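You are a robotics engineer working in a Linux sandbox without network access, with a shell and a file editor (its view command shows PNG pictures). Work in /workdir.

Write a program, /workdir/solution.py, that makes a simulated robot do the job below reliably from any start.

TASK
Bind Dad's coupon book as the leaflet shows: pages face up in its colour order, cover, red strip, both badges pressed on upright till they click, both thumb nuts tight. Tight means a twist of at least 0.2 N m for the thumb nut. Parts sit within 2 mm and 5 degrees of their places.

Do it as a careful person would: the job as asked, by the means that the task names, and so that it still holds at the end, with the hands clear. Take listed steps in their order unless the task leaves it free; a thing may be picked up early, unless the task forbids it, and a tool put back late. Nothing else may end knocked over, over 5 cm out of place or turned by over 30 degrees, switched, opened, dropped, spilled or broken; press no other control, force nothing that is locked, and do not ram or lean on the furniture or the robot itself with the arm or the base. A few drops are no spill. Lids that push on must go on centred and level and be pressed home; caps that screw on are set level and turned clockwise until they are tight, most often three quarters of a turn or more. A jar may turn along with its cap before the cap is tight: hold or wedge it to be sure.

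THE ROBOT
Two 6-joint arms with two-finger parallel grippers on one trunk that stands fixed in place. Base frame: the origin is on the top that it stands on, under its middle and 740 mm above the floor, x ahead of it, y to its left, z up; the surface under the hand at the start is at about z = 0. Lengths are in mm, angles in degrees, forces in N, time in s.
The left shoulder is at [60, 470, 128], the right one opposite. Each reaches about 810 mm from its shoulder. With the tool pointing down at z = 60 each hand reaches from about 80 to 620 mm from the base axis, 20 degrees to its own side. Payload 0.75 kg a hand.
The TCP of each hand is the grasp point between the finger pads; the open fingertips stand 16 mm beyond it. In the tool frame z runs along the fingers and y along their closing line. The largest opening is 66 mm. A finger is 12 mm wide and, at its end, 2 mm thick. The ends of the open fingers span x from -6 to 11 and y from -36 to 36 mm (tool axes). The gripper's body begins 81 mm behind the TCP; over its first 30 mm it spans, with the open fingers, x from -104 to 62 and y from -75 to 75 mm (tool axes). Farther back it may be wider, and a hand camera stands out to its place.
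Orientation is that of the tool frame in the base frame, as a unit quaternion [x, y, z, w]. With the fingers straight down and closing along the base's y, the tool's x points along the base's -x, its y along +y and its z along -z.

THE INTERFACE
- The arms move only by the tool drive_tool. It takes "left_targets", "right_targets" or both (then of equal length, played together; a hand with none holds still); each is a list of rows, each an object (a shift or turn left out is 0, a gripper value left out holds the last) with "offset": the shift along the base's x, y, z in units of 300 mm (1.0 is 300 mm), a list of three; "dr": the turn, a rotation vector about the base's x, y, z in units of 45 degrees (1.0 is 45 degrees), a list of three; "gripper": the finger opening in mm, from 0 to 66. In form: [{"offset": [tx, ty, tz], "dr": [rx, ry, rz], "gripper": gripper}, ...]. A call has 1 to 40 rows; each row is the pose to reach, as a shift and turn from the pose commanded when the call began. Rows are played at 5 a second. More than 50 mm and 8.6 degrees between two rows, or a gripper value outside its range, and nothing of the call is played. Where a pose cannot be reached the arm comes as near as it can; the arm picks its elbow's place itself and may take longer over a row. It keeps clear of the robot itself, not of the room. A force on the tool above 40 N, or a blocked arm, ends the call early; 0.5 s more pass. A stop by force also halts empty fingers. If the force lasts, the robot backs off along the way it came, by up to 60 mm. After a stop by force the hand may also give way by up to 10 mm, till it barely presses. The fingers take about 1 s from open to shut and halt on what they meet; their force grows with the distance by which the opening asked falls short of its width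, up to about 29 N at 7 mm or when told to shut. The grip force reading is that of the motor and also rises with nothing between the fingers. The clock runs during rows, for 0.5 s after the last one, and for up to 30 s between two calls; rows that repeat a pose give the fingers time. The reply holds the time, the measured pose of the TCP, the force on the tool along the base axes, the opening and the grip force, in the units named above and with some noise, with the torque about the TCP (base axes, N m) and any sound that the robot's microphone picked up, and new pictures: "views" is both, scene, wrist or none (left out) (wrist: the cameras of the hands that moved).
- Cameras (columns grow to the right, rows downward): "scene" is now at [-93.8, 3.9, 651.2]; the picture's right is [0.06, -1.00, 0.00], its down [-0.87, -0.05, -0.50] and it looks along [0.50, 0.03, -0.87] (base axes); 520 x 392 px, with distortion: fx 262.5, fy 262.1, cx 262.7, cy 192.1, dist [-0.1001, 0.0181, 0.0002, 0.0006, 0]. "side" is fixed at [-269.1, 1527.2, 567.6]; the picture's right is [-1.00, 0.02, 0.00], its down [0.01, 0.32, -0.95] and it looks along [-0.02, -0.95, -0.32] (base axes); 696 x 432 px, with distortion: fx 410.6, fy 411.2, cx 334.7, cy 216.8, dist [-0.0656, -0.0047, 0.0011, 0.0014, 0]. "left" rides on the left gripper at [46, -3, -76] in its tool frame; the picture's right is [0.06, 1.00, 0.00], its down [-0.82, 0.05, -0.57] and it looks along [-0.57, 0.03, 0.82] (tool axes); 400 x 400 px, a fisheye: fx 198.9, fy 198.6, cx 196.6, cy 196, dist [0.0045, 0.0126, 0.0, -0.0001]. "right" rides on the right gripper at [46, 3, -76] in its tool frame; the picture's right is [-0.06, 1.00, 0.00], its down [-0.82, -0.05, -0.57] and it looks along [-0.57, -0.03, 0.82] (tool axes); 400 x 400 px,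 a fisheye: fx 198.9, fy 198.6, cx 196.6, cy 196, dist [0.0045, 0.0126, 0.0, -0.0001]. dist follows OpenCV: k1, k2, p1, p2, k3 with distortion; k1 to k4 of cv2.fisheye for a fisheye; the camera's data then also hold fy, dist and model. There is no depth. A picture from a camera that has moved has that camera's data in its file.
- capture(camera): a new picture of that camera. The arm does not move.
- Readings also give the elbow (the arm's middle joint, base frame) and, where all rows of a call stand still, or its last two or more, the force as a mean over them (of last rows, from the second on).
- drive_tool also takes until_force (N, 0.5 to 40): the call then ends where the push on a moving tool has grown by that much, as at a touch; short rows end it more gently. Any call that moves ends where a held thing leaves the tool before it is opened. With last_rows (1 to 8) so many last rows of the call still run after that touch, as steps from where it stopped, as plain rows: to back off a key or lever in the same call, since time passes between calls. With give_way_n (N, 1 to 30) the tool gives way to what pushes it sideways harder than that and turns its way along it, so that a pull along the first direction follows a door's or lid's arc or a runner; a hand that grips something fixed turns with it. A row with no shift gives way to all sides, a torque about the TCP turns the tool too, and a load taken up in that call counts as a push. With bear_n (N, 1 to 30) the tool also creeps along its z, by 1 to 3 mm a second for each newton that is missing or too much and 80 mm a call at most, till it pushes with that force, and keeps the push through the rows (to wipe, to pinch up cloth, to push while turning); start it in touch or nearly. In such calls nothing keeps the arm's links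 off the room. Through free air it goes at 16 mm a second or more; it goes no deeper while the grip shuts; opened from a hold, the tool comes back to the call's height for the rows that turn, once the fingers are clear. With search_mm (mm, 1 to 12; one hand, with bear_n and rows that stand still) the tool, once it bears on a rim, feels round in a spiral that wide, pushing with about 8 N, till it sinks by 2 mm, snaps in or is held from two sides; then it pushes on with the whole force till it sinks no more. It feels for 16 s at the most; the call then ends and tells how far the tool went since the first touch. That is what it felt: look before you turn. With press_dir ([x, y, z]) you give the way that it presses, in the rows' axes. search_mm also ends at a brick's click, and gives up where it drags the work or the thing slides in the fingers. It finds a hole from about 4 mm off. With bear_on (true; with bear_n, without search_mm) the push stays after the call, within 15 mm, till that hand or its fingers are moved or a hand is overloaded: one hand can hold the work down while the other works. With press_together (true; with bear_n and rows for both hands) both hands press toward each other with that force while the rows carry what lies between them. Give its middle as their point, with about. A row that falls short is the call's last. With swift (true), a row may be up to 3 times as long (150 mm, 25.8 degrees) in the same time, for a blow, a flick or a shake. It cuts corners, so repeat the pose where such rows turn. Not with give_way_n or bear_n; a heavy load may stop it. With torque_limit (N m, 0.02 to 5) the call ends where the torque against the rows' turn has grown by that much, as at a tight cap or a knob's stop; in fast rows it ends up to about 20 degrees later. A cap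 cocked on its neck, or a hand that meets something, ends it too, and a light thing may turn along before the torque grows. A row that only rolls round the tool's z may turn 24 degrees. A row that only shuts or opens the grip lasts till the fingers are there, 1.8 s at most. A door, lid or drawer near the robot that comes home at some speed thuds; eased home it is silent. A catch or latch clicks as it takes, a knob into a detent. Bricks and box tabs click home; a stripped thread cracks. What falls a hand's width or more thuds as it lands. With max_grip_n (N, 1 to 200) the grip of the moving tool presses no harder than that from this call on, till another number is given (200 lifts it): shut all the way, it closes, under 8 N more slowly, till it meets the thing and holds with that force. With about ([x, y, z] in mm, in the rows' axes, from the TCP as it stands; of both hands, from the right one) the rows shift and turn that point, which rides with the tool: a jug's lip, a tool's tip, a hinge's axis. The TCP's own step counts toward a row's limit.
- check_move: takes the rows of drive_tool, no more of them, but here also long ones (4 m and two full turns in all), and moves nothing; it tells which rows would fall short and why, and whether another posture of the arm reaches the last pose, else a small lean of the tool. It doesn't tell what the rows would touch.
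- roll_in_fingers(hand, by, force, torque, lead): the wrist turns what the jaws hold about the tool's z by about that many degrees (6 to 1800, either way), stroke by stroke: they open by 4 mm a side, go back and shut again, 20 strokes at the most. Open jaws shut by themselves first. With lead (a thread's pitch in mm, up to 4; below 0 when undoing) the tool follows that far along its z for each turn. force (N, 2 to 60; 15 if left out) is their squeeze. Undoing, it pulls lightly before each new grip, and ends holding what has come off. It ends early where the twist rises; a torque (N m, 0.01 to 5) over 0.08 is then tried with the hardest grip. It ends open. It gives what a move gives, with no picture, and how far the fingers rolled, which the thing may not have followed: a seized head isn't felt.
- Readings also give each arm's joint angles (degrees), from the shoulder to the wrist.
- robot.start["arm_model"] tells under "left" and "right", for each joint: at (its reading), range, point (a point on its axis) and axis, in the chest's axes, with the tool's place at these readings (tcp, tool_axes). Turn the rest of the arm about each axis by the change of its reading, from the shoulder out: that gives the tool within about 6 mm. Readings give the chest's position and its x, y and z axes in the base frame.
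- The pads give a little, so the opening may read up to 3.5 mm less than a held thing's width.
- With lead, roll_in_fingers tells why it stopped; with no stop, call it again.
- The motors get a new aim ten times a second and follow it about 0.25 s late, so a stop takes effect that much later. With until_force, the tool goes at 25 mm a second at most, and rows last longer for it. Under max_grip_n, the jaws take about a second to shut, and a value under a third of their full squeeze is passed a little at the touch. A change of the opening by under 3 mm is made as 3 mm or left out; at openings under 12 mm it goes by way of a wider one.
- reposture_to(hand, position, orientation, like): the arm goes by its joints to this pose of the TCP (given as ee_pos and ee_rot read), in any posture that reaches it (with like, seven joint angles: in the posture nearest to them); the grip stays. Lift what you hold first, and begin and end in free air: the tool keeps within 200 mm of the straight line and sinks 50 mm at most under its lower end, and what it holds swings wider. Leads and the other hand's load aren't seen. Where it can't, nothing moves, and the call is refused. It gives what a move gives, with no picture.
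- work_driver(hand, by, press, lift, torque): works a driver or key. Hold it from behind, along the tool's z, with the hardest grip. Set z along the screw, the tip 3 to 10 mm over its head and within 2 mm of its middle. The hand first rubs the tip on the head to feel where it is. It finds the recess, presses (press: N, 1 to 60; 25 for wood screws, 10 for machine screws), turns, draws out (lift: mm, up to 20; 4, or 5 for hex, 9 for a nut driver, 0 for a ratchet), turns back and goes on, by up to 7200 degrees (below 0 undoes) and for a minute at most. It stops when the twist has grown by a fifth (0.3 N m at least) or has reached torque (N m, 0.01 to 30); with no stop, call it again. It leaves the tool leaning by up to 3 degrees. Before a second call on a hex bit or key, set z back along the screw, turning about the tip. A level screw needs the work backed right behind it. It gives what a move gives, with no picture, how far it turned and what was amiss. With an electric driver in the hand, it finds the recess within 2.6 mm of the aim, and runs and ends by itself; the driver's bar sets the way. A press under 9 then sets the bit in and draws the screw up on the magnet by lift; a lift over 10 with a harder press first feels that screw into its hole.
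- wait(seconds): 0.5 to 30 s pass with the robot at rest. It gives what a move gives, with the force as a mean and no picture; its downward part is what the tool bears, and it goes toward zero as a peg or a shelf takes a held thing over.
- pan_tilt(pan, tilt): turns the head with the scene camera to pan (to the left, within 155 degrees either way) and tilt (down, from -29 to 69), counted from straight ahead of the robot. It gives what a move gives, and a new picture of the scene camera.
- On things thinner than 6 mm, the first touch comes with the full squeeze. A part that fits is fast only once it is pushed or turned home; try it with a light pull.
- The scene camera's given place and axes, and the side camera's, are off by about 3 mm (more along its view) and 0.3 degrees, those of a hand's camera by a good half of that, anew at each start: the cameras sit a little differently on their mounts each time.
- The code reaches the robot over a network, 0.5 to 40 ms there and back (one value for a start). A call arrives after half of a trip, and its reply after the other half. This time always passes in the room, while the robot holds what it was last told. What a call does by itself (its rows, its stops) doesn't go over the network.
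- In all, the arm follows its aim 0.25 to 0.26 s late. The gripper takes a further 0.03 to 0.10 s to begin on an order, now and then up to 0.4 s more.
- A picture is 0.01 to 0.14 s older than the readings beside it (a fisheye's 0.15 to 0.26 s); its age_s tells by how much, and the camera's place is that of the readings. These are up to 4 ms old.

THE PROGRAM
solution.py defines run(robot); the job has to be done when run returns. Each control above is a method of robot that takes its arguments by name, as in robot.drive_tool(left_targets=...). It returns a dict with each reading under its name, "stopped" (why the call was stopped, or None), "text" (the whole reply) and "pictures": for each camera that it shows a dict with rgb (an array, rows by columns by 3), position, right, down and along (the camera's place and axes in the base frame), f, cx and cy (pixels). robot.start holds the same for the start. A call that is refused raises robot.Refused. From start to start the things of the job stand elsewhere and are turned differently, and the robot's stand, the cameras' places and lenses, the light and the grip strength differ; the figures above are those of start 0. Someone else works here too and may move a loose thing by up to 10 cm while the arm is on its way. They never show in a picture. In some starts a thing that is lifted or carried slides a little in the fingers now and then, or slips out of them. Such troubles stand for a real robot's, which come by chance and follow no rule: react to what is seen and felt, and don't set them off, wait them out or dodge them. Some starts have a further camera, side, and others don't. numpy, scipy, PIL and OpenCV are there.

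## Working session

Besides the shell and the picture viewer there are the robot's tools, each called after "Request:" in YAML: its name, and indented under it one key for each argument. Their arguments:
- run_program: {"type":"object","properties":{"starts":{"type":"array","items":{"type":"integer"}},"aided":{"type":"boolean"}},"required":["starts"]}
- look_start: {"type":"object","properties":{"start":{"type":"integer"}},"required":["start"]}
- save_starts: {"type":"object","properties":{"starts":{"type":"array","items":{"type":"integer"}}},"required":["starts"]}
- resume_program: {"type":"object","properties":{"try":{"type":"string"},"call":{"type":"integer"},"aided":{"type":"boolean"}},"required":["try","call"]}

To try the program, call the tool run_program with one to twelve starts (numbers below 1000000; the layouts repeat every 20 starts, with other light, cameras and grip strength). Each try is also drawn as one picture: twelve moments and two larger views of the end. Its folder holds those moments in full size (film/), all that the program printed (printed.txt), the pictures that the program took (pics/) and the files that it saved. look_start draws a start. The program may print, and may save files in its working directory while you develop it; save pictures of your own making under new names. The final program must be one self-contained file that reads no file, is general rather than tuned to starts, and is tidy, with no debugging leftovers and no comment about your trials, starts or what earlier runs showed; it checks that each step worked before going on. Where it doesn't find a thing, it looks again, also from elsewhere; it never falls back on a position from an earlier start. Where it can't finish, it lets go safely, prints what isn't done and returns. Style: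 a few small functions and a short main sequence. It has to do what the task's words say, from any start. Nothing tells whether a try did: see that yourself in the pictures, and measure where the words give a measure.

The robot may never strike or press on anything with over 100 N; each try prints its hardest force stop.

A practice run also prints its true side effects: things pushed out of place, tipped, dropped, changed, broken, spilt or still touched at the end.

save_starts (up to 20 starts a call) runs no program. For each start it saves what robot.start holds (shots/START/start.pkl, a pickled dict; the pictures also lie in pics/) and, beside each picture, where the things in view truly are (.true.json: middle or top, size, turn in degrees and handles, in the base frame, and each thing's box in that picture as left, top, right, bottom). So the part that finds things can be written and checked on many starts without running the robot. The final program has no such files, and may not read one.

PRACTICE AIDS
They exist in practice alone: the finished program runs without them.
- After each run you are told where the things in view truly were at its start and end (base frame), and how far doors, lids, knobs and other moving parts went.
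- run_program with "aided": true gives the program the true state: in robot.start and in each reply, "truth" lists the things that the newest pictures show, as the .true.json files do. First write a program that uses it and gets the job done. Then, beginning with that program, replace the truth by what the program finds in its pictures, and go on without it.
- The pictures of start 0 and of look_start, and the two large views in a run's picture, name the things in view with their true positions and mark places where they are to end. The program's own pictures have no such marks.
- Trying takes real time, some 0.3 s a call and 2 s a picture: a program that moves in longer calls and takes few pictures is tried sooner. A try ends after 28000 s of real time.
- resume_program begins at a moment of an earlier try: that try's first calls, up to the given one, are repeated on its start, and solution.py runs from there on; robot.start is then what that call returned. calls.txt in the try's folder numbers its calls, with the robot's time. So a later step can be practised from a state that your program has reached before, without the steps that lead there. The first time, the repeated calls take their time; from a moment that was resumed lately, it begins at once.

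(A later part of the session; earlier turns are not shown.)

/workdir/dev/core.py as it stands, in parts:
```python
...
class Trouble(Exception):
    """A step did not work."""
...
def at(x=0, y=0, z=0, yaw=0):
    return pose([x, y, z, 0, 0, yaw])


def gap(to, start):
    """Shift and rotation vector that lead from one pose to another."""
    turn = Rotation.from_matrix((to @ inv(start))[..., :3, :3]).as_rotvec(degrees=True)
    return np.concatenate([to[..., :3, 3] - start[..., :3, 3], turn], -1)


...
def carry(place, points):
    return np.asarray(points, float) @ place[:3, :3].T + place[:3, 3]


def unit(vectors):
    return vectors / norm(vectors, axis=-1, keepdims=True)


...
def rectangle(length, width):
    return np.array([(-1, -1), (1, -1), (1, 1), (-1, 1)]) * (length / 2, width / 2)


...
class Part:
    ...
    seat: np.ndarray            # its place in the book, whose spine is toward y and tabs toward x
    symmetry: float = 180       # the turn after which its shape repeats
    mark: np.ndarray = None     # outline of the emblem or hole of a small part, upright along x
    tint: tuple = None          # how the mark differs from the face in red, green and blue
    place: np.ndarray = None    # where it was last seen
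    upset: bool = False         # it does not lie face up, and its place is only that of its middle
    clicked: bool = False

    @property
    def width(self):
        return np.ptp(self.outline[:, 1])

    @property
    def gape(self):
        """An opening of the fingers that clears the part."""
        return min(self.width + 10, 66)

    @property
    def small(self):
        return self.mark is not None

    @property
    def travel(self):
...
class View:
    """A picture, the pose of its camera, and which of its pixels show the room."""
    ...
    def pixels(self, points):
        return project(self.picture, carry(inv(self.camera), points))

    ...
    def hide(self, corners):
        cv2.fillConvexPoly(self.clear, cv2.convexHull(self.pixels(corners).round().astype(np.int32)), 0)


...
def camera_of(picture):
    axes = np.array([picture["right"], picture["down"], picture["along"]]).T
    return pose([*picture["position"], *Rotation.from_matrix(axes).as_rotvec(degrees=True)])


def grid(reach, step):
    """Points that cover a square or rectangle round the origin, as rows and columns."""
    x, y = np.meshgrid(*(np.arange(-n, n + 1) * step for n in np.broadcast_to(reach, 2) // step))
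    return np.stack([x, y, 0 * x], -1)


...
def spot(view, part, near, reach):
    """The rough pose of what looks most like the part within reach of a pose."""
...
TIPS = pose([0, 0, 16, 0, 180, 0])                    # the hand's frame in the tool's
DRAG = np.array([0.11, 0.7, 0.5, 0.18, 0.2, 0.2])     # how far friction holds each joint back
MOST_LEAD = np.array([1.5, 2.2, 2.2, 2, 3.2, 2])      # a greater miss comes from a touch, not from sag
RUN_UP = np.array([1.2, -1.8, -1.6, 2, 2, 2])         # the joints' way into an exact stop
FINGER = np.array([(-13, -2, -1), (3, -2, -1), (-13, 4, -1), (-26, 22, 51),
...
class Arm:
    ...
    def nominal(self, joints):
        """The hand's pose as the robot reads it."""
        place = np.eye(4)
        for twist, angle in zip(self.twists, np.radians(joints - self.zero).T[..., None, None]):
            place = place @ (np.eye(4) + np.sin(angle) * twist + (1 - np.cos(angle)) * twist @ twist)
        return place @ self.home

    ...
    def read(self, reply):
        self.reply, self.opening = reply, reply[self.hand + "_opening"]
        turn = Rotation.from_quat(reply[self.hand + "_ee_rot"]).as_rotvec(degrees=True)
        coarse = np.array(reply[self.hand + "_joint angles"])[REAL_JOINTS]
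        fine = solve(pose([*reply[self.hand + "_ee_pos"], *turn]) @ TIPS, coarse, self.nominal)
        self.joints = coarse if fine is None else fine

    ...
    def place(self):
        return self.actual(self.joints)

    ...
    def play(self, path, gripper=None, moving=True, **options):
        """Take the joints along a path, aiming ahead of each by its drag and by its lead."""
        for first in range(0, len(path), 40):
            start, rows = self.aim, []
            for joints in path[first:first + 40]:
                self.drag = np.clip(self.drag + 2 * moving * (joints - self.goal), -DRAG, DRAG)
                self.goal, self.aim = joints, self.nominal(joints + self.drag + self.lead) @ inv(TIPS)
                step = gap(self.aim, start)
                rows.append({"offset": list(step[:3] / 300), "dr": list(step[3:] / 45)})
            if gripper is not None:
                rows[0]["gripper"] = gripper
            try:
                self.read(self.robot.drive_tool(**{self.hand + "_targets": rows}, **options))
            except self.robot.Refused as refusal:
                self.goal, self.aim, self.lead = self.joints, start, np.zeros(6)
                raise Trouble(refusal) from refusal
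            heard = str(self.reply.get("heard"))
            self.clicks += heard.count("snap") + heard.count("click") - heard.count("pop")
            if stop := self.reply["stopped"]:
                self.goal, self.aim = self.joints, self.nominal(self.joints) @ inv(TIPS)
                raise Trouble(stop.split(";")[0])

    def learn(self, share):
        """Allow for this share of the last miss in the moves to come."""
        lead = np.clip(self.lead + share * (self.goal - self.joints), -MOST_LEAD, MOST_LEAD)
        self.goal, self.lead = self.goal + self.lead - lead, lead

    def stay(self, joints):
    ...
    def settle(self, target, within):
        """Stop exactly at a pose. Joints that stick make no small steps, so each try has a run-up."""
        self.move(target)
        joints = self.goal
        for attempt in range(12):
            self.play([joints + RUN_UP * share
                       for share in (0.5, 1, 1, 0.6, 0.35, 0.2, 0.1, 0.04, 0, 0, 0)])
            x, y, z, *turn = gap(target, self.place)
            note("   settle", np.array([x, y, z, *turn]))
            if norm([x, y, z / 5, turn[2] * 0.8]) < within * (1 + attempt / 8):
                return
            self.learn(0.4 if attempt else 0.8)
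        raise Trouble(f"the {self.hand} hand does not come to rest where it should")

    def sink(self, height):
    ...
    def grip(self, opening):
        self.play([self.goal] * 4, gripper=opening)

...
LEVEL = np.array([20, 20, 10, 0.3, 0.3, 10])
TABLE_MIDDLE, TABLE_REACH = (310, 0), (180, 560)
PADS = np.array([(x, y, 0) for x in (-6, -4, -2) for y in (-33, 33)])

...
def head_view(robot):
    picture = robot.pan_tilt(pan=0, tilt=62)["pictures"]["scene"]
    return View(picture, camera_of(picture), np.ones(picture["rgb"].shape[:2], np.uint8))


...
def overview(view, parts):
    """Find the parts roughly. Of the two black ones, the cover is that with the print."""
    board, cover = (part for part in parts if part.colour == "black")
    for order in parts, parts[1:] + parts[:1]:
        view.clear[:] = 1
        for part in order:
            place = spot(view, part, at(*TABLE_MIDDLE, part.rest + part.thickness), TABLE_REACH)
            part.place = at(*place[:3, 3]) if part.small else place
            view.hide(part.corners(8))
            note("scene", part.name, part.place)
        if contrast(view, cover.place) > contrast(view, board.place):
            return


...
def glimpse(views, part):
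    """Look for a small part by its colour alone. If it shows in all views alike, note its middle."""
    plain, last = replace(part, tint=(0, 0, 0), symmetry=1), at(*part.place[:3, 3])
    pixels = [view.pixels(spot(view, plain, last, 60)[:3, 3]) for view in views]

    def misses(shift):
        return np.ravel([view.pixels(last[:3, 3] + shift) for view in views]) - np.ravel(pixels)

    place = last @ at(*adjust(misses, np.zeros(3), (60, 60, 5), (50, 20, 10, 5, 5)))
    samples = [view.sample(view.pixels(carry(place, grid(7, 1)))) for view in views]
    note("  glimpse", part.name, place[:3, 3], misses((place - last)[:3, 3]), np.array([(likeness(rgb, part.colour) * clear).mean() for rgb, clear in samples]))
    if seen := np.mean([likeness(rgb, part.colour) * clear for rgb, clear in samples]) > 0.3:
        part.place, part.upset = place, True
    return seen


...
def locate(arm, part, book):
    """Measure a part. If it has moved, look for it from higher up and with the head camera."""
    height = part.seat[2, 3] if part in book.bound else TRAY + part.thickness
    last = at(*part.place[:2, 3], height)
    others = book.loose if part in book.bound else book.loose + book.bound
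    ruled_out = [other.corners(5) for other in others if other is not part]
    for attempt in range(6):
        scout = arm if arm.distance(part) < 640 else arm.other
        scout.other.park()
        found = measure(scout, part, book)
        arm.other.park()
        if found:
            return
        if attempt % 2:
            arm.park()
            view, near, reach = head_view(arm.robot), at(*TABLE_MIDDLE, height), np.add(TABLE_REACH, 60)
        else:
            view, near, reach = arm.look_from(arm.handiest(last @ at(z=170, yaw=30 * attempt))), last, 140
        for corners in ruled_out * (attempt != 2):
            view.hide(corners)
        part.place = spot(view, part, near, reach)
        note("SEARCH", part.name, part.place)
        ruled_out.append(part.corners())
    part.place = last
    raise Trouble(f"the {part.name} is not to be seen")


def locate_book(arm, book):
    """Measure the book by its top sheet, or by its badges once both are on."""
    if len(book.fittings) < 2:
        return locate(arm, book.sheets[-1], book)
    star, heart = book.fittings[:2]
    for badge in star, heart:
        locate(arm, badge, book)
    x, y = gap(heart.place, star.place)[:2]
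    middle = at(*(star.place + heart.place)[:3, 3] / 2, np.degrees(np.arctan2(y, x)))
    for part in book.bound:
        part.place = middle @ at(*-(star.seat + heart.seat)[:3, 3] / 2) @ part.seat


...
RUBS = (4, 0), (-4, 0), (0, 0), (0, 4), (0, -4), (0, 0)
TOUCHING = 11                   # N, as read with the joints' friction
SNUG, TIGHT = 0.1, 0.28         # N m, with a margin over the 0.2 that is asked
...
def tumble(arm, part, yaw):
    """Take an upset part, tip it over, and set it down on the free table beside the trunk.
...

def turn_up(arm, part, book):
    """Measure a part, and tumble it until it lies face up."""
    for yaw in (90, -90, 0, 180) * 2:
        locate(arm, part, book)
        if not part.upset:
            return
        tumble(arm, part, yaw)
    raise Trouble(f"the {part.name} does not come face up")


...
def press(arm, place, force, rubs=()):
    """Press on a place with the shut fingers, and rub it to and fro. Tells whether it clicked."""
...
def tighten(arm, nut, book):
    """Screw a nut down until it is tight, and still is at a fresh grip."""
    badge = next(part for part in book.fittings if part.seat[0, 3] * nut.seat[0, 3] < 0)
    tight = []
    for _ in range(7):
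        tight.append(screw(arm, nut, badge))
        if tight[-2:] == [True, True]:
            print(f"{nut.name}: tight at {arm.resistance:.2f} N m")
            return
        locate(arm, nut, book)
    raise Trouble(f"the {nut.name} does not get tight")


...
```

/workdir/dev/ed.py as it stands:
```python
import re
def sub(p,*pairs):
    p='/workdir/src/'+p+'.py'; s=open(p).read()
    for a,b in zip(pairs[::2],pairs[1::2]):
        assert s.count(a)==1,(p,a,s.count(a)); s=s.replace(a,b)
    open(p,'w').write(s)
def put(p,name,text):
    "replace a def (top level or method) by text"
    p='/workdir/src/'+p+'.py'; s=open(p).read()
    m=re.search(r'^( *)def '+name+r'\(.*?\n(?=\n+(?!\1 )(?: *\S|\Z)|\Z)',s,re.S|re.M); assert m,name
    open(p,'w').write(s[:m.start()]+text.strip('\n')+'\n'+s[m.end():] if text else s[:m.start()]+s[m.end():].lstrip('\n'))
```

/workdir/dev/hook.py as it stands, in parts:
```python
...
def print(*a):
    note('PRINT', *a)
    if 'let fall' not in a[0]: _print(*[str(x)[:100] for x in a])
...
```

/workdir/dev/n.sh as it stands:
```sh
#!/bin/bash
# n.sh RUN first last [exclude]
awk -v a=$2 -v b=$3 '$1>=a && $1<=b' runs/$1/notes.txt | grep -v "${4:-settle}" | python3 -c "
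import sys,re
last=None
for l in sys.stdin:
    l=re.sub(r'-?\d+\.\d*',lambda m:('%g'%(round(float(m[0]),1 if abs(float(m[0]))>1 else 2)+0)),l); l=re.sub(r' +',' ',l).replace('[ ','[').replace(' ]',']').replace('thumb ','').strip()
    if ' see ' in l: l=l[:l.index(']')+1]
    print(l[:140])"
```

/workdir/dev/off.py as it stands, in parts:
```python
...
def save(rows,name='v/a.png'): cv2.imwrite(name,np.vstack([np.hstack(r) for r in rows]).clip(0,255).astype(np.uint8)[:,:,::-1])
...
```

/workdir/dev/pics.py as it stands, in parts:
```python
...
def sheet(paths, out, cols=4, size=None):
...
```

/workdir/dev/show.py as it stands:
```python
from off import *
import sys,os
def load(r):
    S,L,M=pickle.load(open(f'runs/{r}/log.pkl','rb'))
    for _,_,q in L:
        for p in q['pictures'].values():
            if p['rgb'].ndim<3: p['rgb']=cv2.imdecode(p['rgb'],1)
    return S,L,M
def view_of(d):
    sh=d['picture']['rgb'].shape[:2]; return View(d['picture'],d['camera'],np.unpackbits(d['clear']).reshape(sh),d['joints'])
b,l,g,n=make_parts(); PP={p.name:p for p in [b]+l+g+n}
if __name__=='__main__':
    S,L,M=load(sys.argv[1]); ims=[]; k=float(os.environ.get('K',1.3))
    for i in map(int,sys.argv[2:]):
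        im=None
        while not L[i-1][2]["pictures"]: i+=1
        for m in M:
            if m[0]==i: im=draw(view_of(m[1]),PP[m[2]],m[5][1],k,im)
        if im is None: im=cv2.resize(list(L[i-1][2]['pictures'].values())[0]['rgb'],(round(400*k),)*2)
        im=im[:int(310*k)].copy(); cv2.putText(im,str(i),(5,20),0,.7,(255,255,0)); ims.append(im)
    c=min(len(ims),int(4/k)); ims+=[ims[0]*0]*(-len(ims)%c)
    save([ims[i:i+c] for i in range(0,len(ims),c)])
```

```bash
cd /workdir; PYTHONPATH=$PYTHONPATH:dev python3 - <<'EOF'
from show import *
np.set_printoptions(precision=2, suppress=True, linewidth=200)
for r,calls in (('035_start116',[1053,1054,1055,1056,1057,1058]),('035_start114',[1129,1130,1131,1132,1133])):
    S,L,M=load(r)
    for c in calls:
        n,kw,q=L[c-1]
        print(c,[ (k,len(v) if hasattr(v,'__len__') else v) for k,v in kw.items()],q['right_ee_pos'],q['right_ft_force'],q['right_joint angles'], [l[:250] for l in q['text'].split('\n') if 'joints allow' in l])
    C=pickle.load(open(f'runs/{r}/check.pkl','rb'))
    for k in C: print(k,np.array(C[k]['arms'][0]['lead']),np.array(C[k]['arms'][1]['lead']))
EOF
```

```text
1053 [('right_targets', 3)] [340.5, -181.9, 100.6] [1.2, 1.8, 3.6] [46.3, 10.7, 0.0, 101.2, -1.2, 65.3, 31.5] ["right joints allow a turn about the tool's z of: [140.0, -200.0]"]
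1054 [('right_targets', 1), ('views', 5)] [340.5, -181.9, 100.6] [0.3, 1.8, 3.9] [46.3, 10.7, 0.0, 101.2, -1.2, 65.3, 31.5] ["right joints allow a turn about the tool's z of: [140.0, -200.0]"]
1055 [('right_targets', 2)] [341.9, -182.3, 99.0] [-1.5, -0.2, 4.4] [46.2, 10.9, 0.0, 101.2, -1.2, 65.1, 31.5] ["right joints allow a turn about the tool's z of: [140.0, -200.0]"]
1056 [('right_targets', 11)] [340.8, -182.1, 99.2] [0.7, 1.1, 3.5] [46.3, 10.5, 0.0, 101.7, -1.4, 64.7, 31.4] ["right joints allow a turn about the tool's z of: [140.0, -200.0]"]
1057 [('right_targets', 11)] [340.8, -181.4, 99.5] [0.0, 0.7, 3.3] [46.2, 10.7, 0.0, 101.4, -0.8, 64.9, 32.3] ["right joints allow a turn about the tool's z of: [140.0, -200.0]"]
1058 [('right_targets', 11)] [339.0, -180.8, 99.2] [0.7, 0.4, 3.9] [46.5, 10.6, 0.0, 101.6, -1.1, 64.8, 33.0] ["right joints allow a turn about the tool's z of: [140.0, -200.0]"]
0 [-0.17 -0.29  0.64 -0.08 -1.31 -0.07] [ 0.22 -0.24  0.79 -0.2  -1.41  0.28]
1 [ 0.08 -0.62 -0.38  0.11 -0.58  0.15] [ 0.22 -0.24  0.79 -0.2  -1.41  0.28]
2 [ 0.09 -0.8  -0.42  0.13 -0.5   0.09] [ 0.22 -0.24  0.79 -0.2  -1.41  0.28]
3 [ 0.06 -0.27  0.25  0.01 -0.87  0.13] [ 0.02 -0.23 -0.22 -0.04 -0.88  0.01]
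4 [ 0.06 -0.27  0.25  0.01 -0.87  0.13] [ 0.05 -0.44  0.01 -0.03 -1.03  0.09]
5 [ 0.09 -0.87  0.06  0.07 -1.05  0.04] [ 0.01 -0.51  0.45 -0.21 -1.05  0.17]
6 [ 0.3  -0.71  0.23  0.01 -1.01  0.36] [ 0.08 -0.29 -0.18  0.05 -0.78  0.22]
7 [ 0.04 -0.82 -0.07  0.04 -0.75  0.02] [ 0.3  -0.6   0.6  -0.18 -1.08  0.45]
8 [ 0.03 -0.93  0.49 -0.02 -1.   -0.05] [ 0.04 -0.33 -0.15  0.01 -0.83  0.19]
9 [ 0.03 -0.93  0.49 -0.02 -1.   -0.05] [-0.11 -0.37 -0.04  0.14 -1.02  0.07]
10 [ 0.31 -0.42  0.36  0.03 -1.17  0.38] [-0.   -0.68 -0.02 -0.24 -0.82  0.11]
11 [ 0.31 -0.42  0.36  0.03 -1.17  0.38] [ 0.74  0.83  1.3  -1.76 -1.49  1.6 ]
12 [ 0.14 -0.42 -0.02 -0.05 -0.82  0.1 ] [-1.5   2.2  -2.2  -0.44 -3.2  -2.  ]
1129 [('right_targets', 1), ('views', 5)] [239.5, -172.0, 57.5] [1.3, 1.0, 5.3] [58.0, 5.9, 0.0, 117.1, 2.1, 55.3, 35.2] ["right joints allow a turn about the tool's z of: [140.0, -210.0]"]
1130 [('right_targets', 2)] [239.0, -173.0, 55.5] [1.3, 1.6, 4.0] [58.0, 6.0, 0.0, 117.5, 2.1, 54.9, 35.2] ["right joints allow a turn about the tool's z of: [140.0, -210.0]"]
1131 [('right_targets', 11)] [238.7, -174.1, 55.5] [-0.2, 2.4, 3.4] [57.9, 5.9, 0.0, 117.6, 2.2, 55.0, 34.8] ["right joints allow a turn about the tool's z of: [140.0, -210.0]"]
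1132 [('right_targets', 11)] [238.7, -174.8, 49.0] [1.1, 1.4, 4.9] [57.8, 7.0, 0.0, 117.5, 2.1, 54.9, 34.8] ["right joints allow a turn about the tool's z of: [140.0, -210.0]"]
1133 [('right_targets', 11)] [238.0, -175.9, 47.5] [1.4, 1.4, 4.0] [57.8, 7.0, 0.0, 117.8, 2.2, 54.7, 35.0] ["right joints allow a turn about the tool's z of: [140.0, -210.0]"]
0 [ 0.26 -0.26  0.39 -0.13 -0.91  0.31] [-0.06 -0.24  0.63 -0.11 -1.27 -0.13]
1 [ 0.04 -0.84 -0.29 -0.17 -0.56  0.02] [-0.06 -0.24  0.63 -0.11 -1.27 -0.13]
2 [-0.07 -0.77 -0.09 -0.09 -0.62 -0.1 ] [-0.06 -0.24  0.63 -0.11 -1.27 -0.13]
3 [ 0.04 -0.82 -0.06  0.07 -0.77 -0.05] [-0.06 -0.24  0.63 -0.11 -1.27 -0.13]
4 [ 0.09 -0.43  0.52  0.13 -1.02 -0.02] [ 0.03 -0.66 -0.03 -0.05 -0.67 -0.12]
5 [ 0.12 -0.21  0.3   0.07 -1.02  0.13] [ 0.03 -0.73  0.15  0.07 -0.82  0.04]
6 [ 0.12 -0.21  0.3   0.07 -1.02  0.13] [-0.05 -0.9   0.41  0.22 -1.02 -0.18]
7 [-0.02 -0.91  0.09 -0.07 -0.82 -0.13] [ 0.08 -0.39  0.55  0.06 -1.12 -0.05]
8 [ 0.15 -0.37  0.56  0.   -1.1   0.07] [-0.01 -0.74  0.17  0.09 -0.85 -0.02]
9 [ 0.15 -0.37  0.56  0.   -1.1   0.07] [-0.04 -0.92  0.61  0.01 -1.25  0.03]
10 [ 0.12 -0.08  0.3   0.01 -1.    0.25] [ 0.06 -1.12  0.6  -0.18 -1.13  0.05]
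11 [ 0.07 -0.58 -0.44 -0.05 -0.49  0.03] [ 0.08 -0.28  0.65 -0.25 -1.38  0.17]
12 [ 0.35  0.06 -0.08 -0.36 -0.69  0.29] [ 0.58 -2.13  2.2  -0.33 -3.2   0.22]
```

```bash
cd /workdir; cat dev/slips.py | head -20; grep -c "left the tool" runs/*/printed.txt | grep -v ":0" | tr '\n' ' '; echo; for r in $(grep -l "left the tool" runs/*/notes.txt); do echo "== $r"; grep -B3 "STOPPED.*left the tool" $r | grep "gripped\|STOPPED\|held\|took" | cut -c1-90; done | tail -70
```

```text
import re,sys,glob,pickle,numpy as np
np.set_printoptions(precision=1,suppress=True,linewidth=200)
vec=lambda l:np.array(l[l.index('[')+1:l.index(']')].split(),float)
for f in sorted(glob.glob(f'runs/{sys.argv[1]}_start*/notes.txt')):
    L=pickle.load(open(f.replace('notes.txt','log.pkl'),'rb'))[1]
    for l in open(f):
        c=int(l.split()[0]) if l[0].isdigit() else 0
        if ' gripped ' in l or ('  held ' in l):
            n,kw,r=L[c-1]; o=r['left_opening' if 'left_targets' in kw else 'right_opening']; v=vec(l)
            if 'held' in l:
                d=v-last
                if abs(d[2])>1.5 or abs(d[0])>2.5 or abs(d[3:]).max()>3 or abs(o-lo)>0.25: print(f[9:16],l[:l.index('[')],d,lo,o)
            last,lo=v,o
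runs/008_start1/printed.txt:2 runs/012_start1/printed.txt:1 runs/013_start1/printed.txt:1 runs/021_start3/printed.txt:1 runs/022_start3/printed.txt:1 runs/028_start21/printed.txt:1 runs/029_start36/printed.txt:1 runs/030_start41/printed.txt:2 runs/030_start43/printed.txt:3 runs/030_start46/printed.txt:1 runs/030_start50/printed.txt:1 runs/030_start55/printed.txt:1 runs/030_start58/printed.txt:1 runs/031_start60/printed.txt:1 runs/031_start62/printed.txt:1 runs/031_start77/printed.txt:2 runs/032_start92/printed.txt:2 runs/032_start93/printed.txt:1 runs/034_start89/printed.txt:1 runs/034_start92/printed.txt:2 runs/034_start93/printed.txt:2 runs/035_start101/printed.txt:2 runs/035_start110/printed.txt:3 runs/035_start114/printed.txt:2 
== runs/028_start21/notes.txt
570 STOPPED stopped in row 4 (right hand): the held thing left the tool; the commanded pos
== runs/029_start22/notes.txt
816 STOPPED stopped in row 2 (right hand): the held thing left the tool; the commanded pos
== runs/029_start25/notes.txt
516   held heart badge 0.93 [ -5.16   0.72   1.69  -0.14   0.81 -27.17]
517 STOPPED stopped in row 6 (right hand): the held thing left the tool; the commanded pos
== runs/029_start36/notes.txt
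46  gripped back board 57.0 [  -0.98   -0.22    4.86   -0.59   -0.41 -179.85]
48 STOPPED stopped in row 8 (left hand): the held thing left the tool; the commanded pose 
== runs/030_start41/notes.txt
740 STOPPED stopped in row 3 (right hand): the held thing left the tool; the commanded pos
1045 STOPPED stopped in row 6 (right hand): the held thing left the tool; the commanded po
== runs/030_start43/notes.txt
179  gripped green page 57.0 [ -2.46  -1.59   9.28   0.34  -0.22 179.63]
181 STOPPED stopped in row 16 (left hand): the held thing left the tool; the commanded pos
354   held white page 0.96 [ -2.46   0.05   3.38   1.35   0.38 179.81]
356 STOPPED stopped in row 7 (left hand): the held thing left the tool; the commanded pose
1046 STOPPED stopped in row 4 (right hand): the held thing left the tool; the commanded po
== runs/030_start46/notes.txt
741 STOPPED stopped in row 1 (right hand): the held thing left the tool; the commanded pos
== runs/030_start50/notes.txt
713 STOPPED stopped in row 3 (right hand): the held thing left the tool; the commanded pos
== runs/030_start55/notes.txt
665  gripped first thumb nut 24.5 [ -1.01  -0.76  11.57  -0.28  -0.01 -74.02]
666   held first thumb nut 1.0 [ -0.08  -0.    11.74  -0.28  -0.02 -73.87]
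667 STOPPED stopped in row 6 (right hand): the held thing left the tool; the commanded pos
== runs/030_start58/notes.txt
670 STOPPED stopped in row 4 (right hand): the held thing left the tool; the commanded pos
== runs/031_start60/notes.txt
744 STOPPED stopped in row 3 (right hand): the held thing left the tool; the commanded pos
== runs/031_start62/notes.txt
117 STOPPED stopped in row 7 (left hand): the held thing left the tool; the commanded pose
== runs/031_start77/notes.txt
204 STOPPED stopped in row 6 (left hand): the held thing left the tool; the commanded pose
428   held star badge 0.89 [ -2.42  -0.01   4.16   0.26   0.59 -26.7 ]
430 STOPPED stopped in row 7 (left hand): the held thing left the tool; the commanded pose
== runs/034_start89/notes.txt
509  gripped strip 15.0 [-3.93  3.92  1.41  0.14  0.02  0.4 ]
510 STOPPED stopped in row 3 (left hand): the held thing left the tool; the commanded pose
== runs/034_start92/notes.txt
270  gripped green page 56.9 [  -3.03    0.38    2.6    -0.67   -0.68 -179.91]
271 STOPPED stopped in row 6 (right hand): the held thing left the tool; the commanded pos
287  gripped green page 56.9 [  -1.28    0.62    2.98   -0.33    0.79 -179.35]
289 STOPPED stopped in row 4 (left hand): the held thing left the tool; the commanded pose
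== runs/034_start93/notes.txt
165  gripped orange page 57.0 [  -0.76    0.7     5.29    0.29    0.4  -179.58]
167 STOPPED stopped in row 9 (left hand): the held thing left the tool; the commanded pose
707 STOPPED stopped in row 4 (left hand): the held thing left the tool; the commanded pose
== runs/035_start101/notes.txt
46  gripped back board 57.0 [-1.63  1.28  5.19 -0.16  0.25 -0.41]
48 STOPPED stopped in row 14 (right hand): the held thing left the tool; the commanded pos
125 STOPPED stopped in row 7 (left hand): the held thing left the tool; the commanded pose
== runs/035_start110/notes.txt
45  gripped back board 57.1 [-2.12 -0.93  6.48 -0.12  0.18  0.36]
47 STOPPED stopped in row 5 (left hand): the held thing left the tool; the commanded pose 
255   held orange page 0.95 [ -0.28   0.12   1.38  10.24  -0.37 179.5 ]
256 STOPPED stopped in row 14 (left hand): the held thing left the tool; the commanded pos
880  took heart badge 18.7 [ 0.06  3.38 -2.54 -0.14 -0.13 90.01] 4.8
883 STOPPED stopped in row 6 (right hand): the held thing left the tool; the commanded pos
== runs/035_start114/notes.txt
1095 STOPPED stopped in row 3 (left hand): the held thing left the tool; the commanded pos
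1165  gripped second thumb nut 24.8 [-3.42 -0.18 11.08 -0.23  0.12 98.44]
1166   held second thumb nut 0.97 [-3.23 -0.03 11.3  -0.24  0.12 98.29]
1168 STOPPED stopped in row 5 (right hand): the held thing left the tool; the commanded po
```

```bash
cd /workdir; python3 - <<'EOF'
import pickle,glob,numpy as np
np.set_printoptions(precision=2, suppress=True, linewidth=200)
A=[]
for f in sorted(glob.glob('runs/0[23]*/check.pkl')):
    try: C=pickle.load(open(f,'rb'))
    except Exception: continue
    t=open(f.replace('check.pkl','notes.txt')).read()
    if 'STOPPED' in t or 'took' in t or 'LEFT' in t: continue
    A+=[a['lead'] for c in C.values() for a in c['arms']]
A=np.unique(np.array(A),axis=0); print(len(A)); print(np.percentile(A,[0,1,5,50,95,99,100],axis=0))
EOF
```

```text
489
[[-0.42 -1.82 -0.82 -2.11 -1.95 -0.54]
 [-0.25 -1.28 -0.46 -1.31 -1.92 -0.31]
 [-0.13 -1.07 -0.13 -0.31 -1.71 -0.2 ]
 [ 0.01 -0.59  0.51 -0.02 -1.12  0.04]
 [ 0.27 -0.17  1.1   0.16 -0.66  0.48]
 [ 0.37 -0.03  1.26  0.23 -0.5   1.28]
 [ 0.51  0.09  2.21  0.31 -0.25  2.66]]
```

```bash
cd /workdir; grep -h STOPPED runs/035_*/notes.txt | cut -d' ' -f3- | sed 's/row [0-9]*//; s/[0-9]* N/N/; s/left hand\|right hand//' | sort | uniq -c; grep -h TEXT runs/035_*/notes.txt | cut -d' ' -f3- | sed 's/[0-9.]\+/N/g' | sort | uniq -c | sort -rn | head -20 | cut -c1-330; dev/n.sh 035_start114 1085 1130 "settle\|sink\|scene\| see " | cut -c1-110
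```

```text
      3 stopped in  (): the force on the tool passed its limit at N (the readings are from after the stop); the commanded pose is now the measured one
      7 stopped in  (): the held thing left the tool; the commanded pose is now the measured one
     20 left hand out of reach, approached as far as the arm can: row N (row N: the arm would meet the robot's body; short by N mm and N degrees)
     11 right hand out of reach, approached as far as the arm can: row N (row N: the arm would meet the robot's body; short by N mm and N degrees)
     10 heard: snap
      8 left hand out of reach, approached as far as the arm can: row N (row N: the arm is stretched; short by N mm and N degrees)
      8 left hand out of reach, approached as far as the arm can: row N (row N: joint N at its end (N is at the shoulder); short by N mm and N degrees)
1085 gripped first nut 24.8 [0.94 -0.04 7.3 -0.41 0.34 109]
1090 bear 11 [-0.9, -7.5, 11.2] [187.7 15.6 38.9]
1090 steadied [-1.2 3 2.8 38.8 -24.6 -55.3] [89.8 22.9 104.4 -55.1 43.3 -77.9]
1095 STOPPED stopped in row 3 (left hand): the held thing left the tool; the commanded pose is now the measure
1099 PRINT first nut: stopped in row 3 (left hand): the held thing left the tool
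1099 ===== first nut right 2180.1
1104 measured first nut 0.98 [289.3 -28.5 48.4] 104.9 [0 -0.01]
1104 TRUTH first nut False [289.3 -28.5 48.4] [[[292, -30, 41], 0, -174]]
1108 measured star badge 1 [301.8 1.8 37.9] -94.8 [0 -0.01]
1112 measured heart badge 1 [193.6 11.6 37.7] -97 [0.01 0]
1112 SEATED? first nut [-0.4 0.74 0.64 0 0 -69.9]
1112 SEATED? first nut [-0.4 0.74 0.64 0 0 -69.9]
1112 CHECKPOINT 12
1112 ===== second nut right 2213
1116 measured second nut 0.99 [239.7 -174.7 20.2] 8.9 [0.01 0]
1118 hub 23.9 44.2
1118 TRUTH second nut False [239.7 -174.7 20.2] [[[242, -176, 13], 0, 93]]
1122 measured star badge 1 [301.8 1.5 38.6] -94.5 [0 -0.01]
1126 measured heart badge 1 [193.8 11.6 37.5] -96 [0.02 0]
1126 SEATED? second nut [39.6 -153.6 -27.8 0 0 -165.8]
```

```bash
cd /workdir; A=$(grep "===== strip" runs/035_start103/notes.txt | head -1 | cut -d' ' -f1); dev/n.sh 035_start103 $A $((A+95)) "settle\|sink\|scene\|see cover\|measured cover\|facing" | cut -c1-120 | uniq | head -70
```

```text
336 TRUTH cover False [241.5 5.2 27.5] [[[243, 3, 29], 0, -176]]
336 SEATED? cover [0.48 0.8 -1.3 0 0 0.33]
336 LIFT cover -1.3 [0.48 0.8 -1.3 0 0 0.33]
336 CHECKPOINT 8
336 ===== strip right 741.6
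338 see strip 1 1 [343.2 -206.1 22.5 0.07 0.23 0.76]
338 see strip 1 1 [343.2 -206.1 22.5 0.1 0.13 0.75]
340 see strip 1 1 [342.8 -205.7 22.5 0.1 -0.57 0.7]
340 measured strip 1 [342.7 -205.8 22.2] 0.67 [0.8 -2.4]
340 TRUTH strip False [342.7 -205.8 22.2] [[[345, -208, 21], 0, 1]]
344 SEATED? strip [100 -191 -10.2 0 0 177.1]
347 see strip 1 1 [343.2 -205.9 22.9 0 -0.07 0.67]
352 gripped strip 14.8 [0.01 1.4 8.9 -0.15 0.13 0.21]
355 DROP [245.1 24.4 67.8]
356 PRINT strip: let fall
358 ===== strip left 589.1
361 see strip -0.54 0.27 [304.6 30.3 77.3 -1.8 0.72 92.5]
361 see strip 0.55 0.85 [264.3 -39.7 16.1 2.7 0.24 68.6]
363 see strip -0.67 0.25 [265.7 -40.7 13.8 0.78 -0.05 64.6]
363 see strip -0.05 0.77 [264.9 -34 22.3 -0.55 -0.14 78.4]
363 measured strip 0.23 [263.1 -40.5 25.6] 74.6 [11.9 24.7]
365 see strip 0.1 0.97 [260.1 -30.3 22.2 0.16 -0.47 73.1]
365 see strip 0.1 0.97 [260.3 -29.9 21.7 -0.09 0 73]
365 measured strip 0.26 [262.3 -35.1 20.5] 74.5 [5.2 35.9]
367 see strip 0.09 0.79 [260.4 -33.9 21.1 0.89 -0.86 82.4]
367 see strip 0.11 0.82 [260.6 -33.8 21.8 0.28 0.15 82.7]
367 measured strip 0.79 [259.5 -34.3 18.6] 76.2 [19 0.96]
367 TRUTH strip False [259.5 -34.3 18.6] [[[259, -41, 31], 84, 77]]
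367 SEATED? strip [16.8 -19.5 -13.8 16.5 15.3 -106]
367 PRINT strip: [259 -36 70] is out of the left arm's reach
367 ===== strip right 789.5
370 see strip 0.08 0.75 [256.3 -34.1 19.8 -0.34 -0.29 73]
370 see strip 0.05 0.77 [258.4 -24.7 24 -0.46 -0.29 73.1]
372 see strip 0.13 0.49 [258.7 -32.7 -16.8 -1.4 2.7 73.8]
372 see strip 0.03 0.51 [259.1 -17.6 26.9 -0.38 0.57 74.4]
374 see strip -0.05 0.78 [263.9 -30.5 34.8 0.04 -0.29 78.2]
374 see strip -0.04 0.47 [265.1 -22.7 30.4 0.1 0.11 78.2]
374 measured strip 0.52 [259.4 -35.5 26.3] 76.1 [16.2 43.6]
376 see strip 0.09 0.8 [257.1 -26.2 34.6 0.37 -0.58 71.8]
376 see strip 0.08 0.86 [254.8 -29.6 39.9 0.3 -0.4 71.8]
376 measured strip 0.53 [256.7 -52 1.6] 76 [16.9 14.1]
378 SEARCH strip [259.5 -40.3 11 0 0 75]
380 see strip 0.08 0.67 [257.2 -30.4 14.8 0.35 -0.28 74]
380 see strip 0.05 0.49 [258.9 -21.4 21.9 -0.37 -0.93 74]
382 see strip 0.07 0.51 [257 -29.6 12.8 0.29 0.78 74.4]
382 see strip 0.06 1 [263.5 -4.6 15.3 -0.02 -0.18 74.5]
382 measured strip 0.48 [258.2 -19 33] 74.6 [-1.7 -1.4]
384 see strip -0.12 0.47 [275.4 -6.6 90.5 -0.07 0.07 78.4]
384 see strip -0.04 0.55 [262.9 -25.2 15.1 1.3 1.1 78.4]
384 measured strip 0.48 [258.3 -18.6 33.1] 74.6 [-2.2 -1.3]
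386 see strip 0.69 0.33 [270.7 -11.5 19.7 0.42 -0.63 68.5]
386 see strip 0.68 0.81 [269.8 -19.1 12.5 -0.53 -0.67 68.8]
386 measured strip 0.49 [253.2 -38.1 34.4] 75.2 [17.2 -15.3]
388 SEARCH strip [270 -46 11 0 0 63]
390 see strip -0.7 0.15 [272 -43.7 17.3 -0.08 -0.47 62.8]
390 see strip 0.01 0.74 [256.8 -38.4 10.4 -0.2 0.26 80.7]
392 see strip -0.28 0.35 [266.2 -23.1 67.7 1.2 -1.8 76.5]
392 see strip 0.05 0.55 [271.5 3.6 13 0.04 -0.05 76.4]
394 see strip 0 0.82 [258.7 -39.1 10.3 0.01 0.2 79]
394 see strip 0 0.82 [258.6 -39.3 10.1 0.19 -0.04 79]
394 measured strip 0.72 [256.7 -52.5 16.8] 75.6 [22.5 3.4]
394 TRUTH strip False [256.7 -52.5 16.8] [[[259, -41, 31], 84, 77]]
394 SEATED? strip [14 -37.7 -15.6 18 20.3 -105.5]
397 see strip -0.12 0.46 [257 -56.3 15 18.3 -17.3 75.5]
397 see strip 0.17 0.58 [252 -38.1 23.9 18.4 -17.4 75.5]
397 PRINT strip: the strip has moved
397 ===== strip right 874.5
399 see strip -0.04 0.79 [251.2 -51.3 16.4 1.1 0.4 74.2]
399 see strip 0.08 0.53 [261.4 -14.6 17.9 0.31 -1.1 74.3]
401 see strip -0.05 0.53 [250.5 -50.8 20 0.64 -0.2 74.5]
```

```bash
cd /workdir; dev/n.sh 035_start110 878 925 "settle\|sink\|scene\| see " | cut -c1-130 | head -24; PYTHONPATH=$PYTHONPATH:dev python3 - <<'EOF'
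from show import *
S,L,M=load('035_start114')
for c in range(1093,1098): q=L[c-1][2]; print(c,q['right_ee_pos'],q['right_ft_force'])
EOF
```

```text
880 took heart badge 18.7 [0.06 3.4 -2.5 -0.14 -0.13 90] 4.8
883 STOPPED stopped in row 6 (right hand): the held thing left the tool; the commanded pose is now the measured one
883 PRINT heart badge: stopped in row 6 (right hand): the held thing left the tool
883 ===== heart badge right 1907.5
891 glimpse heart badge [288.6 -93.8 100.4] [-0.1 -94.2 45.8 62.1 2 -1.1 -80.3 -1.9] [-1 -0.99 -0.66 -1]
893 SEARCH heart badge [214 -90 15 0 0 -48]
901 glimpse heart badge [204.8 -110.9 103.6] [-16 60.4 -8.1 2.4 0.86 -29.4 -42.4 -3.4] [-1 -0.48 -0.96 -1]
903 SEARCH heart badge [169 239 15 0 0 48]
911 glimpse heart badge [192.3 192.9 13.7] [-49.8 162.4 127.5 -0.5 -42.3 -5 15.8 0.62] [-1 -0.62 -1 -0.48]
914 SEARCH heart badge [185 -6 15 0 0 48]
922 glimpse heart badge [175.1 -5.7 16.9] [-1.3 7 9.9 -4.7 -1.6 -44.9 -46.7 3.6] [-0.08 -0.33 -0.09 -0.5]
924 SEARCH heart badge [343 -260 15 0 0 -48]
1093 [174.5, 8.0, 49.3] [-1.2, -6.2, 10.4]
1094 [175.2, 7.7, 49.4] [-0.4, -5.2, 8.6]
1095 [180.0, 6.7, 49.5] [1.2, -1.0, 1.8]
1096 [180.0, 6.7, 49.5] [-0.3, -1.9, 1.1]
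1097 [180.0, 6.7, 49.5] [0.3, 0.1, 0.3]
```

```bash
cd /workdir; PYTHONPATH=$PYTHONPATH:dev python3 - <<'EOF'
from show import *
S,L,M=load('035_start110')
ims=[]
for c in (903,924):
    p=L[c-1][2]['pictures']['scene']; v=View(p,camera_of(p),np.ones(p['rgb'].shape[:2],np.uint8))
    part=PP['heart badge']; plain=replace(part,tint=(0,0,0),symmetry=1)
    v.hide(carry(at(235,0,30),np.pad(rectangle(170,80),((0,0),(0,1)))))
    print(spot(v,plain,at(310,0,15),(240,620))[:3,3], spot(v,part,at(310,0,15),(240,620))[:3,3])
    im=cv2.resize(p['rgb'],None,fx=1.5,fy=1.5); u=v.pixels(np.array([60,-210,8.]))*1.5; cv2.circle(im,tuple(u.astype(int)),16,(255,255,0)); ims.append(im)
save([ims[:1]])
EOF
```

```text
[518. 468.  15.] [211. -93.  15.]
[517. 468.  15.] [211. -93.  15.]
```

View /workdir/v/a.png

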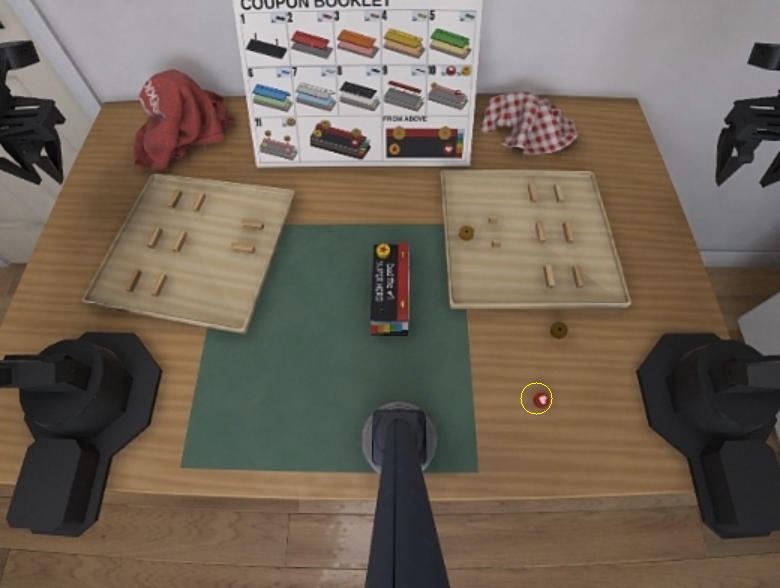

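```bash
cd /workdir; PYTHONPATH=$PYTHONPATH:dev python3 - <<'EOF'
from show import *
np.set_printoptions(precision=2, suppress=True, linewidth=200)
S,L,M=load('035_start110')
p=L[902][2]['pictures']['scene']; view=View(p,camera_of(p),np.ones(p['rgb'].shape[:2],np.uint8))
part=PP['heart badge']; near=at(310,0,15); reach=(240,620)
step, half = (1, 18)
points, inner = grid(np.add(reach, half), step), slice(half // step, -half // step)
print(carry(near,points)[...,0].min())
T=L[902][2]['truth']; T=T if isinstance(T,list) else T['things']
print([(t['name'],t.get('centre')) for t in T if 'nut' in t['name'] or 'heart' in t['name']])
T=S['truth']; T=T if isinstance(T,list) else T['things']
print([(t['name'],t.get('centre')) for t in T if 'nut' in t['name'] or 'heart' in t['name']])
print(spot(view,part,at(220,0,15),(280,620))[:3,3])
view.hide(carry(at(235,0,30),np.pad(rectangle(170,80),((0,0),(0,1)))))
print(spot(view,replace(part,tint=(0,0,0),symmetry=1),at(220,0,15),(280,620))[:3,3])
EOF
```

```text
52.0
[('thumb nut', [169.0, -253.0, 7.0]), ('heart badge', [60.0, -210.0, 5.0]), ('thumb nut', [350.0, -119.0, 13.0])]
[('thumb nut', [169.0, -253.0, 7.0]), ('heart badge', [455.0, -117.0, 11.0]), ('thumb nut', [350.0, -117.0, 13.0])]
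[  58. -215.   15.]
[  58. -215.   15.]
```

```bash
cd /workdir; A=$(grep "PRINT first thumb nut: the book has moved" runs/035_start106/notes.txt | head -1 | cut -d' ' -f1); dev/n.sh 035_start106 $((A-22)) $((A+50)) "settle\|sink\|scene\| see \|facing" | cut -c1-130 | uniq | head -36; A=$(grep "===== heart" runs/035_start104/notes.txt | sed -n 3p | cut -d' ' -f1); dev/n.sh 035_start104 $((A-5)) $((A+12)) "settle\|sink\|scene\|facing" | cut -c1-130 | uniq | head -16
```

```text
932 TEXT right hand out of reach, approached as far as the arm can: row 2 (row 2: the arm would meet the robot's body; short by 4 
938 measured first nut 0.98 [286.1 -16.5 53.5] -178.7 [0 0.02]
939 TRUTH first nut False [286.1 -16.5 53.5] [[[283, -19, 44], 0, -19]]
948 gripped first nut 23.1 [0.6 -0.05 6.8 0.16 -0.23 133.3]
954 PRINT first nut: the book has moved
954 ===== first nut right 1947.6
961 measured first nut 0.97 [285.1 -20.9 52.2] -175.7 [0.01 0]
961 TRUTH first nut False [285.1 -20.9 52.2] [[[285, -22, 44], 0, -17]]
969 measured star badge 0.36 [240.3 -106.9 31.7] -57.8 [0 0]
971 SEARCH star badge [239.8 -109.1 38 0 0 12]
975 measured star badge 0.12 [248.5 -112.2 59.1] 19.8 [-0.01 0.01]
977 measured star badge 0.99 [258.9 -113.1 37] 17.9 [-0.01 0.01]
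987 SEARCH heart badge [312.4 15.9 38 0 0 0]
991 measured heart badge 0.9 [314.5 16.2 38.8] 118.3 [-0.02 -0.02]
991 SEATED? first nut [45.6 56.2 4.3 0 0 117.6]
994 PRINT first nut: the first nut has moved
994 ===== first nut left 1953.2
1004 glimpse first nut [224.3 -48.6 48.6] [-111.8 50.5 1.3 -0.12 1.1 -0.15 -0.51 0.08] [0.15 0.78 0.99 0.97]
606 DROP [235.5 46.6 70.1]
607 PRINT heart badge: let fall
609 ===== heart badge left 1145.2
612 see heart badge -1 0.2 [237.1 42.6 20.5 0 0 19.2]
612 see heart badge 0.68 0.32 [245.2 -10.3 33.3 0 0 93]
614 see heart badge -1 0.2 [230.7 39.7 29 0 0 26.1]
614 see heart badge 0.21 0.3 [202.2 -7.8 43 -0.01 0 -38.1]
616 see heart badge -1 0.3 [235.4 46.6 27.7 0 0 19.1]
616 see heart badge 0.35 0.3 [204.7 -6.7 39.4 -0.01 0 -37.1]
618 see heart badge -1 0.18 [235.7 43.2 26.1 0 0 21.6]
618 see heart badge 0.53 0.36 [204.4 -7.5 39 -0.01 0 -56.6]
618 glimpse heart badge [283.9 22 35.3] [-0.18 -0.49 -8.6 141.7 -0.74 -0.65 1.1 -0.33] [0 0 0 0]
620 SEARCH heart badge [219.7 175.4 15 0 0 60]
```

```bash
cd /workdir; cp -r src old/src_035; PYTHONPATH=$PYTHONPATH:dev python3 - <<'EOF'
from ed import *
sub('p3','''MOST_LEAD = np.array([1.5, 2.2, 2.2, 2, 3.2, 2])      # a greater miss comes from a touch, not from sag
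''','''MOST_LEAD = np.array([1, 2, 2, 1.5, 2.5, 1.5])        # no joint sags farther than this
''',
'''            if stop := self.reply["stopped"]:
                self.goal, self.aim = self.joints, self.nominal(self.joints) @ inv(TIPS)
                raise Trouble(stop.split(";")[0])
''','''            if stop := self.reply["stopped"]:
                self.other.read(self.reply)
                for arm in self, self.other:
                    arm.goal, arm.aim = arm.joints, arm.nominal(arm.joints) @ inv(TIPS)
                raise Trouble(stop.split(";")[0])
            if "out of reach" in self.reply["text"]:
                self.goal = self.joints
                self.learn(0)
''',
'''        """Allow for this share of the last miss in the moves to come."""
        lead = np.clip(self.lead + share * (self.goal - self.joints), -MOST_LEAD, MOST_LEAD)
        self.goal, self.lead = self.goal + self.lead - lead, lead
''','''        """Allow for this share of the last miss in the moves to come: by the lead, and beyond that by the aim."""
        miss = share * (self.goal - self.joints)
        self.goal, self.lead = self.goal - miss, np.clip(self.lead + miss, -MOST_LEAD, MOST_LEAD)
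        self.aim = self.nominal(self.goal + self.drag + self.lead) @ inv(TIPS)
''',
'''                return
            self.learn(0.4 if attempt else 0.8)
''','''                return
            if norm(self.reply[self.hand + "_ft_force"]) > 16:
                break
            self.learn(0.4 if attempt else 0.8)
''')
sub('p1','''    @property
    def travel(self):''','''    @property
    def plain(self):
        """The same part, to be known by its colour alone."""
        return replace(self, tint=(0, 0, 0), symmetry=1) if self.small else self

    @property
    def travel(self):''')
sub('p4','''    plain, last = replace(part, tint=(0, 0, 0), symmetry=1), at(*part.place[:3, 3])
    pixels = [view.pixels(spot(view, plain, last, 60)[:3, 3]) for view in views]
''','''    last = at(*part.place[:3, 3])
    pixels = [view.pixels(spot(view, part.plain, last, 60)[:3, 3]) for view in views]
''',
'''            view, near, reach = head_view(arm.robot), at(*TABLE_MIDDLE, height), np.add(TABLE_REACH, 60)
''','''            view, near, reach = head_view(arm.robot), at(*TABLE_MIDDLE, height), TABLE_REACH
''',
'''        part.place = spot(view, part, near, reach)
''','''        part.place = spot(view, part if attempt < 4 else part.plain, near, reach)
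''',
'''TABLE_MIDDLE, TABLE_REACH = (310, 0), (180, 560)
''','''TABLE_MIDDLE, TABLE_REACH = (230, 0), (270, 620)
LAYOUT_MIDDLE, LAYOUT_REACH = (310, 0), (180, 560)      # the stretch ahead of the robot's feet
''',
'''at(*TABLE_MIDDLE, part.rest + part.thickness), TABLE_REACH)''','''at(*LAYOUT_MIDDLE, part.rest + part.thickness), LAYOUT_REACH)''',
'''    x, y = gap(heart.place, star.place)[:2]
''','''    x, y = gap(heart.place, star.place)[:2]
    if abs(norm((x, y)) - norm(gap(heart.seat, star.seat))) > 6:
        raise Trouble("the book has moved")
''')
sub('p5','''def turn_up(arm, part, book):
    """Measure a part, and tumble it until it lies face up."""
    for yaw in (90, -90, 0, 180) * 2:
        locate(arm, part, book)
        if not part.upset:
            return
        tumble(arm, part, yaw)
''','''def rake(arm, sheet):
    """Draw a sheet that leans steeply on something away from it."""
    normal = sheet.place[:3, 2]
    downhill = unit(normal * normal[2] - (0, 0, 1))
    press(arm, at(*downhill * sheet.width / 4) @ sheet.place, TOUCHING, [unit(downhill[:2]) * 24])


def turn_up(arm, part, book):
    """Measure a part, and work it until it lies face up."""
    for yaw in (90, -90, 0, 180) * 2:
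        locate(arm, part, book)
        if part.upset:
            tumble(arm, part, yaw)
        elif part.place[2, 2] < np.cos(np.radians(STEEP)):
            rake(arm, part)
        else:
            return
''',
'''TOUCHING = 11 ''','''STEEP = 24                      # a sheet that leans more leaves the hand no room
TOUCHING = 11 ''',
'''    """Screw a nut down until it is tight, and still is at a fresh grip."""
''','''    """Screw a nut down until it is tight, and still is at a fresh grip."""
    if arm.hand == "left":      # only the left hand can hold the book from the side of the badges
        arm = arm.other
        locate_book(arm, book)
        locate(arm, nut, book)
''')
EOF
python3 - <<'EOF'
import pickle,glob,numpy as np
F=[]
for f in sorted(glob.glob('/workdir/runs/03[45]*/log.pkl')):
    try: L=pickle.load(open(f,'rb'))[1]
    except Exception as e: continue
    for l in open(f.replace('log.pkl','notes.txt')):
        if ' settle ' in l:
            c=int(l.split()[0]); n,kw,r=L[c-1]; h='left' if 'left_targets' in kw else 'right'
            F.append((round(float(np.linalg.norm(r[h+'_ft_force'])),1),f[14:26],c))
F.sort(); print(len(F),np.percentile([f[0] for f in F],[50,90,99]),F[-40::2])
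EOF
```

```text
1649 [ 4.5    6.7   17.804] [(13.9, '035_start114', 613), (14.1, '035_start119', 312), (14.3, '034_start87/', 349), (14.5, '034_start89/', 523), (14.8, '034_start93/', 233), (15.0, '035_start106', 196), (15.3, '035_start119', 313), (15.4, '034_start92/', 614), (15.5, '035_start116', 141), (16.4, '035_start114', 696), (16.7, '034_start89/', 544), (17.7, '034_start92/', 844), (18.4, '034_start92/', 615), (18.7, '034_start89/', 585), (19.2, '034_start89/', 527), (20.0, '034_start89/', 524), (21.7, '034_start92/', 846), (22.6, '035_start119', 1264), (28.2, '034_start92/', 848), (32.1, '034_start92/', 851)]
```

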